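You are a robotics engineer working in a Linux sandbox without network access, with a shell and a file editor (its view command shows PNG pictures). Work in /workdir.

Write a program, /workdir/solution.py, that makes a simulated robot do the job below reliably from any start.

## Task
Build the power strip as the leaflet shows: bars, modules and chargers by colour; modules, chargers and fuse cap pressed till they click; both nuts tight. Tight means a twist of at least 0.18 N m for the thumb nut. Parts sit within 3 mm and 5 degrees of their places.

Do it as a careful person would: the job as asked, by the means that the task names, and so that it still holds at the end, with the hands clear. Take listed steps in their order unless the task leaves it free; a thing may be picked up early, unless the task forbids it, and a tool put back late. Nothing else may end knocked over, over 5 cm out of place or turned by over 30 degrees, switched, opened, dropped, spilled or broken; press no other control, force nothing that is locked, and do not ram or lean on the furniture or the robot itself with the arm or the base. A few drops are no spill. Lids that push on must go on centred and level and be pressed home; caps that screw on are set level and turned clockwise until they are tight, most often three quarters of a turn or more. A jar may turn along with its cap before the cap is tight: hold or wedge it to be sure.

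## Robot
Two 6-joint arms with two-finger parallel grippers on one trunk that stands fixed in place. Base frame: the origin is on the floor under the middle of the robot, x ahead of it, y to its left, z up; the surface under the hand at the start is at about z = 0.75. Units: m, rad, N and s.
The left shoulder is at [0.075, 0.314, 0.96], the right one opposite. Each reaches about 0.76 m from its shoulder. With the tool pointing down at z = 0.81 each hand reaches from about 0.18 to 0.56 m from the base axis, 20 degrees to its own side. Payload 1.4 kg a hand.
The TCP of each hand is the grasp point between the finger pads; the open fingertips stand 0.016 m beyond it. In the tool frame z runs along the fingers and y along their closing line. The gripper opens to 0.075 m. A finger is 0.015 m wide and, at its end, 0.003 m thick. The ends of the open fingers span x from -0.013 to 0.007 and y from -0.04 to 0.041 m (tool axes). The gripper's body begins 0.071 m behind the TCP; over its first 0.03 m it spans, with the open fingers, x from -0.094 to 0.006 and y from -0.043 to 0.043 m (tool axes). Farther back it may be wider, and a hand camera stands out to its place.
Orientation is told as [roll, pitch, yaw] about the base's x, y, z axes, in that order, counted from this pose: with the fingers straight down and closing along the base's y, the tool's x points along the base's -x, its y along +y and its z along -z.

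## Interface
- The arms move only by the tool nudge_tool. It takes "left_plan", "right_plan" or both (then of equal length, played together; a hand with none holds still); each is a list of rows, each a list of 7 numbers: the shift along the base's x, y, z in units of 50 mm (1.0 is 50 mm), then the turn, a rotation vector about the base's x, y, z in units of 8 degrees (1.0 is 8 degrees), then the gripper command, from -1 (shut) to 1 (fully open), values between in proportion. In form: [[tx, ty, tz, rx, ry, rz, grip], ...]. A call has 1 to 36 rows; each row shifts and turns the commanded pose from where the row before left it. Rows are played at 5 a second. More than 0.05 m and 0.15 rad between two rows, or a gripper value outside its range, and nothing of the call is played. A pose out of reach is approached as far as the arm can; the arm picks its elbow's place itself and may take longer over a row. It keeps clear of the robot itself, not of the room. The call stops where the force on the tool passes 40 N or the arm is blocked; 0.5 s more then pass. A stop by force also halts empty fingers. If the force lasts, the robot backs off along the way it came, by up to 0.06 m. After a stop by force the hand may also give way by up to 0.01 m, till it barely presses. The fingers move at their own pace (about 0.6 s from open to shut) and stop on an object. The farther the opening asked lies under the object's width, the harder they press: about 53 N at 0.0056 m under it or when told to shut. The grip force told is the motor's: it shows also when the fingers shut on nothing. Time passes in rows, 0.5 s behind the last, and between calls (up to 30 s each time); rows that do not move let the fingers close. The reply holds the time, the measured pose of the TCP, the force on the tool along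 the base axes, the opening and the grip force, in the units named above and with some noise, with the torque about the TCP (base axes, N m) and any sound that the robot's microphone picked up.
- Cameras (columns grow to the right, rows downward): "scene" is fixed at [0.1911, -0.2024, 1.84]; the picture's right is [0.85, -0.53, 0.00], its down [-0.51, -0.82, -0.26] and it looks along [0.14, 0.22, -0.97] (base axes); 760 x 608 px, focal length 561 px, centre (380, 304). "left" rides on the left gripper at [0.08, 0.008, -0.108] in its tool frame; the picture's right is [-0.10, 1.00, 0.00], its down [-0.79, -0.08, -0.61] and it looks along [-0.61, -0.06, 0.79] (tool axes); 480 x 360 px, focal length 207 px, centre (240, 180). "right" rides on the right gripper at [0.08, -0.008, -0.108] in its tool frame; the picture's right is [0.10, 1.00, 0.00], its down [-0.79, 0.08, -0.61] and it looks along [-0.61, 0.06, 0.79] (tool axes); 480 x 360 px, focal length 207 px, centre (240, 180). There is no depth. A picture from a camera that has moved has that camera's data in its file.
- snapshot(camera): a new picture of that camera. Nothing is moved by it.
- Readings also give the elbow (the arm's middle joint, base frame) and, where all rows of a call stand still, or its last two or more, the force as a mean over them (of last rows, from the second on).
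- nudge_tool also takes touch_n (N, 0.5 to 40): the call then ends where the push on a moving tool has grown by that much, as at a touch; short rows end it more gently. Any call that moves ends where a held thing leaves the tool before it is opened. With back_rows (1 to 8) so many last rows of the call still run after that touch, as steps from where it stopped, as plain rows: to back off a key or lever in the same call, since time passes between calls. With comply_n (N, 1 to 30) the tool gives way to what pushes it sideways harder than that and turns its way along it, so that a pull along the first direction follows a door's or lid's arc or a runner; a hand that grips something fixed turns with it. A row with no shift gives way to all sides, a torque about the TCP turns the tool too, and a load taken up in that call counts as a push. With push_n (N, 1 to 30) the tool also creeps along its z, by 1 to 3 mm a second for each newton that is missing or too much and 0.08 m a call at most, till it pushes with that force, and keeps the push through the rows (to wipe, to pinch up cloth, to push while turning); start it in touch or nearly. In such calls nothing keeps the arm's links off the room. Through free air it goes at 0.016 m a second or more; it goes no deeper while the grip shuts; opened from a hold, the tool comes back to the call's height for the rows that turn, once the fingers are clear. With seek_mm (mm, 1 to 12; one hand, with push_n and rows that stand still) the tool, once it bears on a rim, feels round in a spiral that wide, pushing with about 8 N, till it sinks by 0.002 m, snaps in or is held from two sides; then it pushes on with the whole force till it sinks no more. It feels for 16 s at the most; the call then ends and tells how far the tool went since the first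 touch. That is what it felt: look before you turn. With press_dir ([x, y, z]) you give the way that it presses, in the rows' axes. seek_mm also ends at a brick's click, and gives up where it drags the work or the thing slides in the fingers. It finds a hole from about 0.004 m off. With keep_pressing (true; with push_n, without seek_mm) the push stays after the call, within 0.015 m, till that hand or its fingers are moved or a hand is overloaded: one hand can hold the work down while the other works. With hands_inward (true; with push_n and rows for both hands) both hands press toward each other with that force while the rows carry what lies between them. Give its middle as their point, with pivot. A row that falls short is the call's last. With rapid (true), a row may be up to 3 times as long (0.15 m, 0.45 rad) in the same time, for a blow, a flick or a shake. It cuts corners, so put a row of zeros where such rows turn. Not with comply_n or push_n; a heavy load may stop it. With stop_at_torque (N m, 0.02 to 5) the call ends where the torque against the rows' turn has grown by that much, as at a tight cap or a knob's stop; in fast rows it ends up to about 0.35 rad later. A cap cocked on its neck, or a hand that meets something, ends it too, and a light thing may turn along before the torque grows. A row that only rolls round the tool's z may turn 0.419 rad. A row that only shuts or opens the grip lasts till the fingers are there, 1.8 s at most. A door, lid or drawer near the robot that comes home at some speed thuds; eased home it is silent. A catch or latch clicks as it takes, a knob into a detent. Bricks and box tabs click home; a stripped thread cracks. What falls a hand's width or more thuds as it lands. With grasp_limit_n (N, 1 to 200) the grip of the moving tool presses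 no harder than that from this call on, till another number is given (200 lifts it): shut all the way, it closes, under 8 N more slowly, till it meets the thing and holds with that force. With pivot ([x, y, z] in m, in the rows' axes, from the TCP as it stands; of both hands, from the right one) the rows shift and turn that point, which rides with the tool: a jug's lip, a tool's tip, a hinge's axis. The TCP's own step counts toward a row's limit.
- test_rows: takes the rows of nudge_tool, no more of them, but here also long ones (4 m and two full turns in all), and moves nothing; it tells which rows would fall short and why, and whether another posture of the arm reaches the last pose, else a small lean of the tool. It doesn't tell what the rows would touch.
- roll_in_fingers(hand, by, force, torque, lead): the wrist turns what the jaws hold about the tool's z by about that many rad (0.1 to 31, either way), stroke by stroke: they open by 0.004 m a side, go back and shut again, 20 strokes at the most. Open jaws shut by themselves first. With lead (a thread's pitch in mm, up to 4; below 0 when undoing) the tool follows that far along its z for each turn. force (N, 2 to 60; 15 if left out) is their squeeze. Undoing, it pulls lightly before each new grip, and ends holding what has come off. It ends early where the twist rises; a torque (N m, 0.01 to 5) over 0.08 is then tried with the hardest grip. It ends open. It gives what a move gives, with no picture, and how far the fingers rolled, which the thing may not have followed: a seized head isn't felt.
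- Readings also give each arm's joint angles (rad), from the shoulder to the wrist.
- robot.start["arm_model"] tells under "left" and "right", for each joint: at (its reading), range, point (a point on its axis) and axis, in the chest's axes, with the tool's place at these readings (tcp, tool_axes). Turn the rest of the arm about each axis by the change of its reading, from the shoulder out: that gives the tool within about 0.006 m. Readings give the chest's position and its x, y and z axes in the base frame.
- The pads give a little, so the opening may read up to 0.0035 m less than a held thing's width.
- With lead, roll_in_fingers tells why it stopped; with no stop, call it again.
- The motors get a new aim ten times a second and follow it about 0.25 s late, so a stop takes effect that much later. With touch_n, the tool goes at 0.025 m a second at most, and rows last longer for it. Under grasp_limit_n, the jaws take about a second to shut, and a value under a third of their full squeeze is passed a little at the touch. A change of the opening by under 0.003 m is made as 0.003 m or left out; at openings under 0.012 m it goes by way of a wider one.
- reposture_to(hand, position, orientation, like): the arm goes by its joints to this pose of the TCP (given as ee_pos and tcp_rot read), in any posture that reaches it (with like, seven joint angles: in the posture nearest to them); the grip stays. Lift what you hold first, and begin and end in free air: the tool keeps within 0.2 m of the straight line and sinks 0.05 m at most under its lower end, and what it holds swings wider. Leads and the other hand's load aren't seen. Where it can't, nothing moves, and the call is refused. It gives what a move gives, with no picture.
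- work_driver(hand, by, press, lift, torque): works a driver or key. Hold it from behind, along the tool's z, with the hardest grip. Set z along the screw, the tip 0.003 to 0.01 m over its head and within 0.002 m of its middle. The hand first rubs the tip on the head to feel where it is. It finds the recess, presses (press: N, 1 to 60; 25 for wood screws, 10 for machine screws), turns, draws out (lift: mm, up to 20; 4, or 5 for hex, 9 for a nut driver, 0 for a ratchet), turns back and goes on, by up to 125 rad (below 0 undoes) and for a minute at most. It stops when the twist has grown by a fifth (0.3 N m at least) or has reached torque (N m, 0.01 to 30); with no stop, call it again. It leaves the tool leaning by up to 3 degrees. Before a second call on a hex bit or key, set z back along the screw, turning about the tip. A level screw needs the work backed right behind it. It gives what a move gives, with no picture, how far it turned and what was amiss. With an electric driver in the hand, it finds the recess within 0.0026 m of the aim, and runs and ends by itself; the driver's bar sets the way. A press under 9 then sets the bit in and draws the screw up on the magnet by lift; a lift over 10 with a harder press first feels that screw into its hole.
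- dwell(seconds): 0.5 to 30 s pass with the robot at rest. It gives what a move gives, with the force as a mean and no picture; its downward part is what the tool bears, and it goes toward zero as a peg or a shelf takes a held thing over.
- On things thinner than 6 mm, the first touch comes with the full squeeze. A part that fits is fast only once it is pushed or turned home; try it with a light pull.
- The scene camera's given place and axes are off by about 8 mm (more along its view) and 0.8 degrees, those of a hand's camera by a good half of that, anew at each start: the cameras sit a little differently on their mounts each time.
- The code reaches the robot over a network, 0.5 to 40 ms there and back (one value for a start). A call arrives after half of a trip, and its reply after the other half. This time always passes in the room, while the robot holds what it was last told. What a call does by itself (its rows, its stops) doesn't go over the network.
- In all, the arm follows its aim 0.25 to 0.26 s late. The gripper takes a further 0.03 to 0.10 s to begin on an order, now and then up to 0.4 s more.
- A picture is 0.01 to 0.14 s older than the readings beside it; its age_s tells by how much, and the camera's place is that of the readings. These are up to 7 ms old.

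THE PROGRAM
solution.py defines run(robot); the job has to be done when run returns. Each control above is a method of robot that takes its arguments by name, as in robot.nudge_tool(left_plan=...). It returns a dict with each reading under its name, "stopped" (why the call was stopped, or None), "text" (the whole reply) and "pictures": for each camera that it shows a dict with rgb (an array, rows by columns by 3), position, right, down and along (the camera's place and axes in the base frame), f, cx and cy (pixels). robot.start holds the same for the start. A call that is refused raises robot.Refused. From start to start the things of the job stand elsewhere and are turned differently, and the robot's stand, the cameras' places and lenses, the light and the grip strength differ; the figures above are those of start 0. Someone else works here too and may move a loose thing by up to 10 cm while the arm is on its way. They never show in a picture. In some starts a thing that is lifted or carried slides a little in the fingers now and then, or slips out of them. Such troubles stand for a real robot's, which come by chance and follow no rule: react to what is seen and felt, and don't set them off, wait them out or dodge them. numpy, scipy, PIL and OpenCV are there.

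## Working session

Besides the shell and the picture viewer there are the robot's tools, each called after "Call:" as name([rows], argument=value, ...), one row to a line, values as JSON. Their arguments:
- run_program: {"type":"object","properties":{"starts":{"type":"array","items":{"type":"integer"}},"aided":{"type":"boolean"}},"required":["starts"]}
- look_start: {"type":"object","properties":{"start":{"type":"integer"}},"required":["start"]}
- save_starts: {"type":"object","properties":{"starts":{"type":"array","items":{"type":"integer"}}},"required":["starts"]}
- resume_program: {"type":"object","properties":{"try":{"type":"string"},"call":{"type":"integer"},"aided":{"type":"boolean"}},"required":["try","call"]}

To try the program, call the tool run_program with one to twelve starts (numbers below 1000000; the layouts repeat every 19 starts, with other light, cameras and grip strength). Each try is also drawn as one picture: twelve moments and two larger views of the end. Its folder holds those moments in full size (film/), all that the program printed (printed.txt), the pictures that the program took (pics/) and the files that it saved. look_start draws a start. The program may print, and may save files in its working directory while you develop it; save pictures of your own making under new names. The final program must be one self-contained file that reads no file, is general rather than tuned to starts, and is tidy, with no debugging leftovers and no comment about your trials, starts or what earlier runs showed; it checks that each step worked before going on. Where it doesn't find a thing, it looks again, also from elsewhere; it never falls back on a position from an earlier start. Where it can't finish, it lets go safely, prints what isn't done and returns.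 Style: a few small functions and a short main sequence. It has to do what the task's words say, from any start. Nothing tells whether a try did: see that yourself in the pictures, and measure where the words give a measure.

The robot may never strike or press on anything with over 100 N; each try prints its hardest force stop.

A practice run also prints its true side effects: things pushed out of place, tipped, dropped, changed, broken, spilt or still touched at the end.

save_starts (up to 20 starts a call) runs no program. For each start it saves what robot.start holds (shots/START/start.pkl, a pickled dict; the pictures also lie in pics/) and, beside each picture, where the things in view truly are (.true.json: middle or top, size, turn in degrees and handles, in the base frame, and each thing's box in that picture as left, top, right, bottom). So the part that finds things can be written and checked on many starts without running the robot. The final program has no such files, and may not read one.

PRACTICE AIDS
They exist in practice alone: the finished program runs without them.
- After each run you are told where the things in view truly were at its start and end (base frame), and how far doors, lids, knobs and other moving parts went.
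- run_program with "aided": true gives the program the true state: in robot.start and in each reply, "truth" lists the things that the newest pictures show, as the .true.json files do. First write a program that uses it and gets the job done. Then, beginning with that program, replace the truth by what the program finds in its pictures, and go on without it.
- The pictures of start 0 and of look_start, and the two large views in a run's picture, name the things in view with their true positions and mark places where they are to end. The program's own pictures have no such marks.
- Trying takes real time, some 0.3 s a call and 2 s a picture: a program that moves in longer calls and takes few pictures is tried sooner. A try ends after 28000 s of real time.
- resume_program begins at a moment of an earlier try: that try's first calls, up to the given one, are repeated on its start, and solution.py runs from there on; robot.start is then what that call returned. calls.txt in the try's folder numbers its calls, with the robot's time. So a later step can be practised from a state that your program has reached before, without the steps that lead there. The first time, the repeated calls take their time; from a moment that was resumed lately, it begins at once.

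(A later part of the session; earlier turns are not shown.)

Call:
run_program(starts=[299,300,301,302,303,304,305,306,307,308])

```text
start 299: the program ran to its end; ended at 1945 s after 1493 calls; force stops 0; side effects: none; picture: runs/074_start299/film.png
truly, at the start (base frame, m): strip chassis middle [0.438, -0.079, 0.784], turned -87.0 degrees; brown bus bar middle [0.546, 0.112, 0.761], turned -87.0 degrees; green bus bar middle [0.6, 0.087, 0.76], turned -95.0 degrees; blue bus bar middle [0.513, 0.11, 0.761], turned -87.0 degrees; module deck middle [0.582, -0.284, 0.766], turned -89.0 degrees; face plate middle [0.309, -0.13, 0.764], turned -86.0 degrees; end block middle [0.333, -0.42, 0.76], turned -42.0 degrees; end block middle [0.325, -0.551, 0.76], turned 32.0 degrees; fuse module middle [0.306, 0.227, 0.766], turned -67.0 degrees; lamp module middle [0.385, 0.21, 0.765], turned -106.0 degrees; white socket module middle [0.292, 0.324, 0.764], turned 56.0 degrees; red socket module middle [0.452, 0.178, 0.764], turned 2.0 degrees; blue socket module middle [0.299, 0.116, 0.764], turned -112.0 degrees; usb module middle [0.42, 0.343, 0.764], turned -43.0 degrees; thumb nut middle [0.516, -0.558, 0.758], turned -10.0 degrees; thumb nut middle [0.426, -0.548, 0.758], turned -3.0 degrees
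truly, at the end (base frame, m): strip chassis middle [0.438, -0.079, 0.784], turned -87.0 degrees; brown bus bar middle [0.419, -0.079, 0.767], turned -87.0 degrees; module deck middle [0.438, -0.08, 0.782], turned -87.0 degrees; face plate middle [0.439, -0.079, 0.805], turned -87.0 degrees; end block middle [0.43, 0.093, 0.793], turned 94.0 degrees; end block middle [0.447, -0.25, 0.793], turned 93.0 degrees; fuse module middle [0.432, 0.045, 0.799], turned -87.0 degrees; lamp module middle [0.435, -0.005, 0.799], turned 93.0 degrees; white socket module middle [0.437, -0.055, 0.797], turned -87.0 degrees; red socket module middle [0.44, -0.105, 0.797], turned -87.0 degrees; blue socket module middle [0.442, -0.155, 0.797], turned -87.0 degrees; usb module middle [0.445, -0.205, 0.797], turned -87.0 degrees; thumb nut middle [0.447, -0.251, 0.815], turned 83.0 degrees; thumb nut middle [0.429, 0.093, 0.815], turned 80.0 degrees; fuse cap middle [0.432, 0.045, 0.823], turned -95.0 degrees; white test charger middle [0.437, -0.055, 0.825], turned -87.0 degrees
Trouble: brown bar: it does not go in
Trouble: brown bar: it has missed its clips
Trouble: brown bar: it has missed its clips
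Trouble: green module: it is not where it was
The power strip is built.

start 300: the program ran to its end; ended at 1793 s after 1275 calls; force stops 0; side effects: none; picture: runs/074_start300/film.png
truly, at the start (base frame, m): strip chassis middle [0.382, 0.035, 0.784], turned -85.0 degrees; brown bus bar middle [0.496, 0.212, 0.761], turned -87.0 degrees; green bus bar middle [0.54, 0.209, 0.761], turned -94.0 degrees; blue bus bar middle [0.463, 0.21, 0.761], turned -87.0 degrees; module deck middle [0.522, -0.147, 0.766], turned -93.0 degrees; face plate middle [0.273, 0.015, 0.764], turned -87.0 degrees; end block middle [0.29, -0.279, 0.76], turned 171.0 degrees; end block middle [0.287, -0.4, 0.76], turned -129.0 degrees; cartridge fuse middle [0.398, 0.357, 0.769], turned -87.0 degrees; fuse module middle [0.332, 0.348, 0.766], turned -84.0 degrees; lamp module middle [0.343, 0.279, 0.765], turned -82.0 degrees; white socket module middle [0.237, 0.353, 0.764], turned 129.0 degrees; red socket module middle [0.407, 0.298, 0.764], turned -95.0 degrees; blue socket module middle [0.249, 0.25, 0.764], turned -110.0 degrees; usb module middle [0.425, 0.44, 0.764], turned -12.0 degrees; thumb nut middle [0.407, -0.448, 0.758], turned -169.0 degrees
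truly, at the end (base frame, m): strip chassis middle [0.382, 0.035, 0.784], turned -85.0 degrees; brown bus bar middle [0.363, 0.034, 0.767], turned -85.0 degrees; module deck middle [0.383, 0.035, 0.782], turned -85.0 degrees; face plate middle [0.382, 0.034, 0.805], turned -85.0 degrees; end block middle [0.367, 0.206, 0.793], turned -86.0 degrees; end block middle [0.397, -0.137, 0.793], turned -86.0 degrees; fuse module middle [0.372, 0.159, 0.799], turned -85.0 degrees; lamp module middle [0.376, 0.109, 0.799], turned -85.0 degrees; white socket module middle [0.381, 0.06, 0.797], turned -85.0 degrees; red socket module middle [0.385, 0.01, 0.797], turned -85.0 degrees; blue socket module middle [0.389, -0.04, 0.797], turned 95.0 degrees; usb module middle [0.393, -0.09, 0.797], turned -85.0 degrees; thumb nut middle [0.397, -0.137, 0.815], turned -152.0 degrees; thumb nut middle [0.367, 0.206, 0.815], turned 11.0 degrees; fuse cap middle [0.372, 0.159, 0.823], turned -97.0 degrees; white test charger middle [0.381, 0.059, 0.825], turned 96.0 degrees
The power strip is built.

start 301: the program ran to its end; ended at 1863 s after 1218 calls; force stops 0; side effects: none; picture: runs/074_start301/film.png
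truly, at the start (base frame, m): strip chassis middle [0.48, 0.046, 0.784], turned -87.0 degrees; brown bus bar middle [0.596, 0.262, 0.761], turned -87.0 degrees; green bus bar middle [0.629, 0.264, 0.761], turned -87.0 degrees; blue bus bar middle [0.563, 0.26, 0.761], turned -87.0 degrees; module deck middle [0.617, -0.132, 0.766], turned -87.0 degrees; face plate middle [0.373, 0.065, 0.764], turned -87.0 degrees; end block middle [0.367, -0.322, 0.76], turned 156.0 degrees; end block middle [0.367, -0.172, 0.76], turned -96.0 degrees; fuse module middle [0.401, 0.388, 0.766], turned -90.0 degrees; lamp module middle [0.43, 0.3, 0.765], turned -89.0 degrees; white socket module middle [0.323, 0.412, 0.764], turned 2.0 degrees; red socket module middle [0.498, 0.316, 0.764], turned -75.0 degrees; blue socket module middle [0.317, 0.34, 0.764], turned -87.0 degrees; usb module middle [0.406, 0.49, 0.764], turned -85.0 degrees; thumb nut middle [0.619, -0.378, 0.758], turned -70.0 degrees; thumb nut middle [0.54, -0.271, 0.758], turned 121.0 degrees
truly, at the end (base frame, m): strip chassis middle [0.479, 0.045, 0.784], turned -88.0 degrees; module deck middle [0.48, 0.045, 0.782], turned -88.0 degrees; face plate middle [0.48, 0.045, 0.805], turned -88.0 degrees; end block middle [0.486, -0.127, 0.793], turned -88.0 degrees; end block middle [0.472, 0.217, 0.793], turned -88.0 degrees; fuse module middle [0.475, 0.169, 0.799], turned -88.0 degrees; lamp module middle [0.477, 0.119, 0.799], turned 92.0 degrees; white socket module middle [0.479, 0.07, 0.797], turned -88.0 degrees; red socket module middle [0.481, 0.02, 0.797], turned -87.0 degrees; blue socket module middle [0.483, -0.03, 0.797], turned 92.0 degrees; usb module middle [0.485, -0.08, 0.797], turned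 92.0 degrees; thumb nut middle [0.486, -0.127, 0.815], turned -156.0 degrees; thumb nut middle [0.472, 0.217, 0.815], turned -156.0 degrees; fuse cap middle [0.475, 0.169, 0.823], turned 161.0 degrees; white test charger middle [0.479, 0.069, 0.825], turned -88.0 degrees; red test charger middle [0.481, 0.02, 0.825], turned -86.0 degrees
Trouble: thumb nut: the arm was stopped
The power strip is built.

start 302: the program ran to its end; ended at 1810 s after 1336 calls; force stops 0; side effects: none; picture: runs/074_start302/film.png
truly, at the start (base frame, m): strip chassis middle [0.388, -0.079, 0.784], turned -87.0 degrees; brown bus bar middle [0.496, 0.112, 0.761], turned -87.0 degrees; green bus bar middle [0.559, 0.079, 0.759], turned -94.0 degrees; blue bus bar middle [0.463, 0.11, 0.761], turned -87.0 degrees; module deck middle [0.516, -0.287, 0.766], turned -87.0 degrees; face plate middle [0.249, -0.086, 0.764], turned -84.0 degrees; end block middle [0.28, -0.406, 0.76], turned 104.0 degrees; end block middle [0.276, -0.544, 0.76], turned -1.0 degrees; cartridge fuse middle [0.398, 0.257, 0.769], turned -87.0 degrees; fuse module middle [0.44, 0.312, 0.766], turned 102.0 degrees; lamp module middle [0.328, 0.182, 0.765], turned -77.0 degrees; white socket module middle [0.224, 0.311, 0.764], turned 91.0 degrees; red socket module middle [0.395, 0.176, 0.764], turned -84.0 degrees; blue socket module middle [0.253, 0.187, 0.764], turned -97.0 degrees; usb module middle [0.25, 0.382, 0.764], turned 140.0 degrees; thumb nut middle [0.72, -0.216, 0.758], turned 177.0 degrees
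truly, at the end (base frame, m): strip chassis middle [0.388, -0.078, 0.784], turned -87.0 degrees; brown bus bar middle [0.369, -0.081, 0.767], turned -87.0 degrees; module deck middle [0.388, -0.079, 0.782], turned -87.0 degrees; face plate middle [0.388, -0.078, 0.805], turned 93.0 degrees; end block middle [0.38, 0.093, 0.793], turned -87.0 degrees; end block middle [0.396, -0.25, 0.793], turned 93.0 degrees; fuse module middle [0.382, 0.046, 0.799], turned 93.0 degrees; lamp module middle [0.384, -0.004, 0.799], turned -87.0 degrees; white socket module middle [0.387, -0.054, 0.797], turned 93.0 degrees; red socket module middle [0.389, -0.104, 0.797], turned -87.0 degrees; blue socket module middle [0.392, -0.154, 0.797], turned -87.0 degrees; usb module middle [0.394, -0.204, 0.797], turned -87.0 degrees; thumb nut middle [0.379, 0.093, 0.815], turned 162.0 degrees; thumb nut middle [0.396, -0.25, 0.815], turned 146.0 degrees; fuse cap middle [0.382, 0.046, 0.823], turned -176.0 degrees; white test charger middle [0.387, -0.054, 0.825], turned -86.0 degrees
The power strip is built.

start 303: the program ran to its end; ended at 1777 s after 1251 calls; force stops 0; side effects: none; picture: runs/074_start303/film.png
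truly, at the start (base frame, m): strip chassis middle [0.538, -0.029, 0.784], turned -87.0 degrees; brown bus bar middle [0.646, 0.162, 0.761], turned -87.0 degrees; green bus bar middle [0.711, 0.187, 0.759], turned -82.0 degrees; blue bus bar middle [0.613, 0.16, 0.761], turned -87.0 degrees; module deck middle [0.665, -0.227, 0.766], turned -93.0 degrees; face plate middle [0.414, -0.07, 0.764], turned -86.0 degrees; end block middle [0.399, -0.334, 0.76], turned -16.0 degrees; end block middle [0.407, -0.458, 0.76], turned 21.0 degrees; cartridge fuse middle [0.548, 0.307, 0.769], turned -87.0 degrees; fuse module middle [0.51, 0.358, 0.766], turned -109.0 degrees; lamp module middle [0.401, 0.243, 0.765], turned -86.0 degrees; white socket module middle [0.372, 0.32, 0.764], turned 121.0 degrees; red socket module middle [0.537, 0.217, 0.764], turned -2.0 degrees; blue socket module middle [0.377, 0.168, 0.764], turned -150.0 degrees; usb module middle [0.518, 0.463, 0.764], turned -156.0 degrees; thumb nut middle [0.574, -0.327, 0.758], turned -77.0 degrees
truly, at the end (base frame, m): strip chassis middle [0.536, -0.028, 0.784], turned -87.0 degrees; brown bus bar middle [0.518, -0.031, 0.767], turned -87.0 degrees; module deck middle [0.536, -0.029, 0.782], turned -87.0 degrees; face plate middle [0.536, -0.028, 0.805], turned -87.0 degrees; end block middle [0.528, 0.143, 0.793], turned -87.0 degrees; end block middle [0.544, -0.201, 0.793], turned -87.0 degrees; fuse module middle [0.53, 0.096, 0.799], turned -87.0 degrees; lamp module middle [0.532, 0.046, 0.799], turned -87.0 degrees; white socket module middle [0.535, -0.004, 0.797], turned 93.0 degrees; red socket module middle [0.537, -0.054, 0.797], turned -87.0 degrees; blue socket module middle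 [0.54, -0.104, 0.797], turned -87.0 degrees; usb module middle [0.542, -0.154, 0.797], turned -87.0 degrees; thumb nut middle [0.544, -0.2, 0.815], turned -78.0 degrees; thumb nut middle [0.529, 0.143, 0.815], turned -17.0 degrees; fuse cap middle [0.53, 0.096, 0.823], turned 27.0 degrees; white test charger middle [0.535, -0.004, 0.825], turned -87.0 degrees
The power strip is built.

start 304: the program ran to its end; ended at 1845 s after 1213 calls; force stops 0; side effects: none; picture: runs/074_start304/film.png
truly, at the start (base frame, m): strip chassis middle [0.388, 0.122, 0.784], turned -87.0 degrees; brown bus bar middle [0.576, 0.296, 0.759], turned -89.0 degrees; green bus bar middle [0.529, 0.314, 0.761], turned -87.0 degrees; blue bus bar middle [0.463, 0.31, 0.761], turned -87.0 degrees; module deck middle [0.517, -0.082, 0.766], turned -87.0 degrees; face plate middle [0.284, 0.111, 0.764], turned -86.0 degrees; end block middle [0.284, -0.13, 0.76], turned -94.0 degrees; end block middle [0.309, -0.353, 0.76], turned -137.0 degrees; cartridge fuse middle [0.398, 0.457, 0.769], turned -87.0 degrees; fuse module middle [0.312, 0.491, 0.766], turned -101.0 degrees; lamp module middle [0.322, 0.386, 0.765], turned -96.0 degrees; white socket module middle [0.217, 0.502, 0.764], turned 0.0 degrees; red socket module middle [0.403, 0.379, 0.764], turned -71.0 degrees; blue socket module middle [0.247, 0.415, 0.764], turned 38.0 degrees; usb module middle [0.317, 0.575, 0.764], turned 4.0 degrees; thumb nut middle [0.26, -0.281, 0.758], turned 48.0 degrees
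truly, at the end (base frame, m): strip chassis middle [0.388, 0.122, 0.784], turned -87.0 degrees; module deck middle [0.388, 0.123, 0.782], turned -87.0 degrees; face plate middle [0.388, 0.122, 0.805], turned -87.0 degrees; end block middle [0.38, 0.294, 0.793], turned -88.0 degrees; end block middle [0.396, -0.049, 0.793], turned -87.0 degrees; fuse module middle [0.382, 0.247, 0.799], turned -87.0 degrees; lamp module middle [0.385, 0.197, 0.799], turned 92.0 degrees; white socket module middle [0.387, 0.148, 0.797], turned -87.0 degrees; red socket module middle [0.389, 0.098, 0.797], turned -87.0 degrees; blue socket module middle [0.392, 0.048, 0.797], turned 92.0 degrees; usb module middle [0.394, -0.002, 0.797], turned -88.0 degrees; thumb nut middle [0.397, -0.05, 0.815], turned 7.0 degrees; thumb nut middle [0.38, 0.294, 0.815], turned -4.0 degrees; fuse cap middle [0.382, 0.247, 0.823], turned -162.0 degrees; white test charger middle [0.387, 0.147, 0.825], turned -87.0 degrees; red test charger middle [0.389, 0.097, 0.825], turned -86.0 degrees
Trouble: grey module: it is not where it was
Trouble: blue module: the arm was stopped
Trouble: end block: the arm was stopped
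The power strip is built.

start 305: the program ran to its end; ended at 1866 s after 1295 calls; force stops 0; side effects: none; picture: runs/074_start305/film.png
truly, at the start (base frame, m): strip chassis middle [0.538, -0.029, 0.784], turned -87.0 degrees; brown bus bar middle [0.646, 0.162, 0.761], turned -87.0 degrees; green bus bar middle [0.679, 0.164, 0.761], turned -87.0 degrees; blue bus bar middle [0.613, 0.16, 0.761], turned -87.0 degrees; module deck middle [0.669, -0.192, 0.766], turned -91.0 degrees; face plate middle [0.398, -0.034, 0.764], turned -84.0 degrees; end block middle [0.415, -0.278, 0.76], turned 153.0 degrees; end block middle [0.659, -0.435, 0.76], turned -161.0 degrees; cartridge fuse middle [0.548, 0.307, 0.769], turned -87.0 degrees; fuse module middle [0.436, 0.306, 0.766], turned -79.0 degrees; lamp module middle [0.477, 0.236, 0.765], turned -167.0 degrees; white socket module middle [0.453, 0.374, 0.764], turned -83.0 degrees; red socket module middle [0.546, 0.254, 0.764], turned -78.0 degrees; blue socket module middle [0.385, 0.213, 0.764], turned -64.0 degrees; usb module middle [0.531, 0.388, 0.764], turned -131.0 degrees; thumb nut middle [0.573, -0.317, 0.758], turned -107.0 degrees
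truly, at the end (base frame, m): strip chassis middle [0.538, -0.029, 0.784], turned -87.0 degrees; brown bus bar middle [0.519, -0.029, 0.767], turned -87.0 degrees; module deck middle [0.538, -0.029, 0.782], turned -87.0 degrees; face plate middle [0.538, -0.029, 0.805], turned 93.0 degrees; end block middle [0.529, 0.143, 0.793], turned 93.0 degrees; end block middle [0.547, -0.2, 0.793], turned -87.0 degrees; fuse module middle [0.531, 0.095, 0.799], turned -87.0 degrees; lamp module middle [0.534, 0.045, 0.799], turned -87.0 degrees; white socket module middle [0.537, -0.004, 0.797], turned 92.0 degrees; red socket module middle [0.539, -0.054, 0.797], turned -87.0 degrees; blue socket module middle [0.542, -0.104, 0.797], turned -87.0 degrees; usb module middle [0.544, -0.154, 0.797], turned -87.0 degrees; thumb nut middle [0.529, 0.143, 0.815], turned -50.0 degrees; thumb nut middle [0.546, -0.2, 0.815], turned -80.0 degrees; fuse cap middle [0.531, 0.095, 0.823], turned 168.0 degrees; white test charger middle [0.537, -0.005, 0.825], turned -88.0 degrees
Trouble: grey module: it is not where it was
Trouble: white charger: the arm was stopped
The power strip is built.

start 306: the program ran to its end; ended at 1779 s after 1386 calls; force stops 0; side effects: none; picture: runs/074_start306/film.png
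truly, at the start (base frame, m): strip chassis middle [0.388, -0.029, 0.784], turned -87.0 degrees; brown bus bar middle [0.496, 0.162, 0.761], turned -87.0 degrees; green bus bar middle [0.529, 0.164, 0.761], turned -87.0 degrees; blue bus bar middle [0.463, 0.16, 0.761], turned -87.0 degrees; module deck middle [0.541, -0.195, 0.766], turned -94.0 degrees; face plate middle [0.253, -0.08, 0.764], turned -82.0 degrees; end block middle [0.358, -0.256, 0.761], turned -93.0 degrees; end block middle [0.331, -0.453, 0.76], turned 4.0 degrees; cartridge fuse middle [0.398, 0.307, 0.769], turned -87.0 degrees; fuse module middle [0.246, 0.267, 0.766], turned -74.0 degrees; lamp module middle [0.314, 0.272, 0.765], turned -81.0 degrees; white socket module middle [0.227, 0.366, 0.764], turned 22.0 degrees; red socket module middle [0.399, 0.227, 0.764], turned -87.0 degrees; blue socket module middle [0.248, 0.178, 0.764], turned 59.0 degrees; usb module middle [0.414, 0.467, 0.764], turned 73.0 degrees; thumb nut middle [0.296, -0.369, 0.758], turned -33.0 degrees
truly, at the end (base frame, m): strip chassis middle [0.388, -0.028, 0.784], turned -87.0 degrees; brown bus bar middle [0.369, -0.03, 0.767], turned -87.0 degrees; module deck middle [0.387, -0.027, 0.782], turned -87.0 degrees; face plate middle [0.387, -0.027, 0.805], turned -87.0 degrees; end block middle [0.378, 0.143, 0.793], turned -87.0 degrees; end block middle [0.396, -0.199, 0.793], turned 93.0 degrees; fuse module middle [0.381, 0.098, 0.799], turned -87.0 degrees; lamp module middle [0.383, 0.048, 0.799], turned -87.0 degrees; white socket module middle [0.386, -0.002, 0.797], turned -87.0 degrees; red socket module middle [0.389, -0.052, 0.797], turned -87.0 degrees; blue socket module middle [0.391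, -0.102, 0.797], turned -87.0 degrees; usb module middle [0.394, -0.152, 0.797], turned -88.0 degrees; thumb nut middle [0.397, -0.2, 0.815], turned 15.0 degrees; thumb nut middle [0.379, 0.144, 0.815], turned -126.0 degrees; fuse cap middle [0.381, 0.098, 0.823], turned 4.0 degrees; white test charger middle [0.386, -0.003, 0.825], turned -87.0 degrees
Trouble: green bar: the arm was stopped
The power strip is built.

start 307: the program ran to its end; ended at 2853 s after 1568 calls; force stops 0; side effects: rail charger white on the floor; picture: runs/074_start307/film.png
truly, at the start (base frame, m): strip chassis middle [0.438, 0.021, 0.784], turned -87.0 degrees; brown bus bar middle [0.546, 0.212, 0.761], turned -87.0 degrees; green bus bar middle [0.61, 0.211, 0.751], turned -87.0 degrees; blue bus bar middle [0.513, 0.21, 0.761], turned -87.0 degrees; module deck middle [0.567, -0.182, 0.766], turned -87.0 degrees; face plate middle [0.303, 0.011, 0.764], turned -85.0 degrees; end block middle [0.323, -0.413, 0.76], turned -152.0 degrees; end block middle [0.485, -0.289, 0.76], turned -168.0 degrees; cartridge fuse middle [0.448, 0.357, 0.769], turned -87.0 degrees; fuse module middle [0.372, 0.393, 0.766], turned -97.0 degrees; lamp module middle [0.371, 0.267, 0.765], turned -87.0 degrees; white socket module middle [0.275, 0.397, 0.764], turned 56.0 degrees; red socket module middle [0.443, 0.289, 0.764], turned -91.0 degrees; blue socket module middle [0.3, 0.26, 0.764], turned -51.0 degrees; usb module middle [0.449, 0.505, 0.764], turned 151.0 degrees; thumb nut middle [0.349, -0.251, 0.758], turned 94.0 degrees
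truly, at the end (base frame, m): strip chassis middle [0.438, 0.022, 0.784], turned -87.0 degrees; module deck middle [0.438, 0.022, 0.782], turned -87.0 degrees; face plate middle [0.438, 0.021, 0.805], turned -87.0 degrees; end block middle [0.448, -0.15, 0.793], turned -87.0 degrees; end block middle [0.43, 0.193, 0.793], turned 93.0 degrees; fuse module middle [0.432, 0.146, 0.799], turned -87.0 degrees; lamp module middle [0.434, 0.096, 0.799], turned -87.0 degrees; white socket module middle [0.437, 0.047, 0.797], turned -87.0 degrees; red socket module middle [0.44, -0.003, 0.797], turned -87.0 degrees; blue socket module middle [0.442, -0.053, 0.797], turned -86.0 degrees; usb module middle [0.445, -0.103, 0.797], turned 93.0 degrees; thumb nut middle [0.429, 0.193, 0.815], turned 117.0 degrees; thumb nut middle [0.448, -0.15, 0.815], turned -155.0 degrees; fuse cap middle [0.432, 0.146, 0.823], turned 60.0 degrees; red test charger middle [0.417, -0.257, 0.784], turned -87.0 degrees; blue test charger middle [0.42, -0.315, 0.784], turned -87.0 degrees
Trouble: white charger: it lies another way round
Trouble: white charger: it does not go in
Trouble: white charger: it is not where it was
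Trouble: white charger: it was not found
Trouble: white charger: it was not found
Trouble: white charger: it was not found
Trouble: white charger: it was not found
Trouble: white charger: it was not found
Not done: white charger, red charger, blue charger

start 308: the program ran to its end; ended at 1813 s after 1273 calls; force stops 0; side effects: none; picture: runs/074_start308/film.png
truly, at the start (base frame, m): strip chassis middle [0.384, 0.123, 0.784], turned -88.0 degrees; brown bus bar middle [0.496, 0.312, 0.761], turned -87.0 degrees; green bus bar middle [0.529, 0.314, 0.761], turned -87.0 degrees; blue bus bar middle [0.463, 0.31, 0.761], turned -87.0 degrees; module deck middle [0.56, -0.044, 0.766], turned -86.0 degrees; face plate middle [0.276, 0.113, 0.764], turned -84.0 degrees; end block middle [0.258, -0.125, 0.76], turned 9.0 degrees; end block middle [0.323, -0.195, 0.76], turned -4.0 degrees; fuse module middle [0.318, 0.441, 0.766], turned -169.0 degrees; lamp module middle [0.325, 0.373, 0.765], turned -92.0 degrees; white socket module middle [0.219, 0.55, 0.764], turned 151.0 degrees; red socket module middle [0.399, 0.367, 0.764], turned -81.0 degrees; blue socket module middle [0.246, 0.394, 0.764], turned -170.0 degrees; usb module middle [0.471, 0.631, 0.764], turned -97.0 degrees; thumb nut middle [0.436, -0.174, 0.758], turned -150.0 degrees; thumb nut middle [0.278, -0.32, 0.758], turned 65.0 degrees
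truly, at the end (base frame, m): strip chassis middle [0.384, 0.123, 0.784], turned -88.0 degrees; module deck middle [0.383, 0.123, 0.782], turned -88.0 degrees; face plate middle [0.384, 0.122, 0.805], turned -88.0 degrees; end block middle [0.377, 0.294, 0.793], turned 94.0 degrees; end block middle [0.39, -0.049, 0.793], turned 92.0 degrees; fuse module middle [0.379, 0.248, 0.799], turned 92.0 degrees; lamp module middle [0.38, 0.198, 0.799], turned 92.0 degrees; white socket module middle [0.382, 0.148, 0.797], turned 92.0 degrees; red socket module middle [0.384, 0.098, 0.797], turned 92.0 degrees; blue socket module middle [0.386, 0.048, 0.797], turned -88.0 degrees; usb module middle [0.388, -0.002, 0.797], turned 92.0 degrees; thumb nut middle [0.377, 0.295, 0.815], turned -2.0 degrees; thumb nut middle [0.39, -0.049, 0.815], turned 69.0 degrees; fuse cap middle [0.379, 0.248, 0.823], turned 1.0 degrees; white test charger middle [0.382, 0.147, 0.825], turned -87.0 degrees; red test charger middle [0.385, 0.098, 0.826], turned 93.0 degrees
The power strip is built.
```

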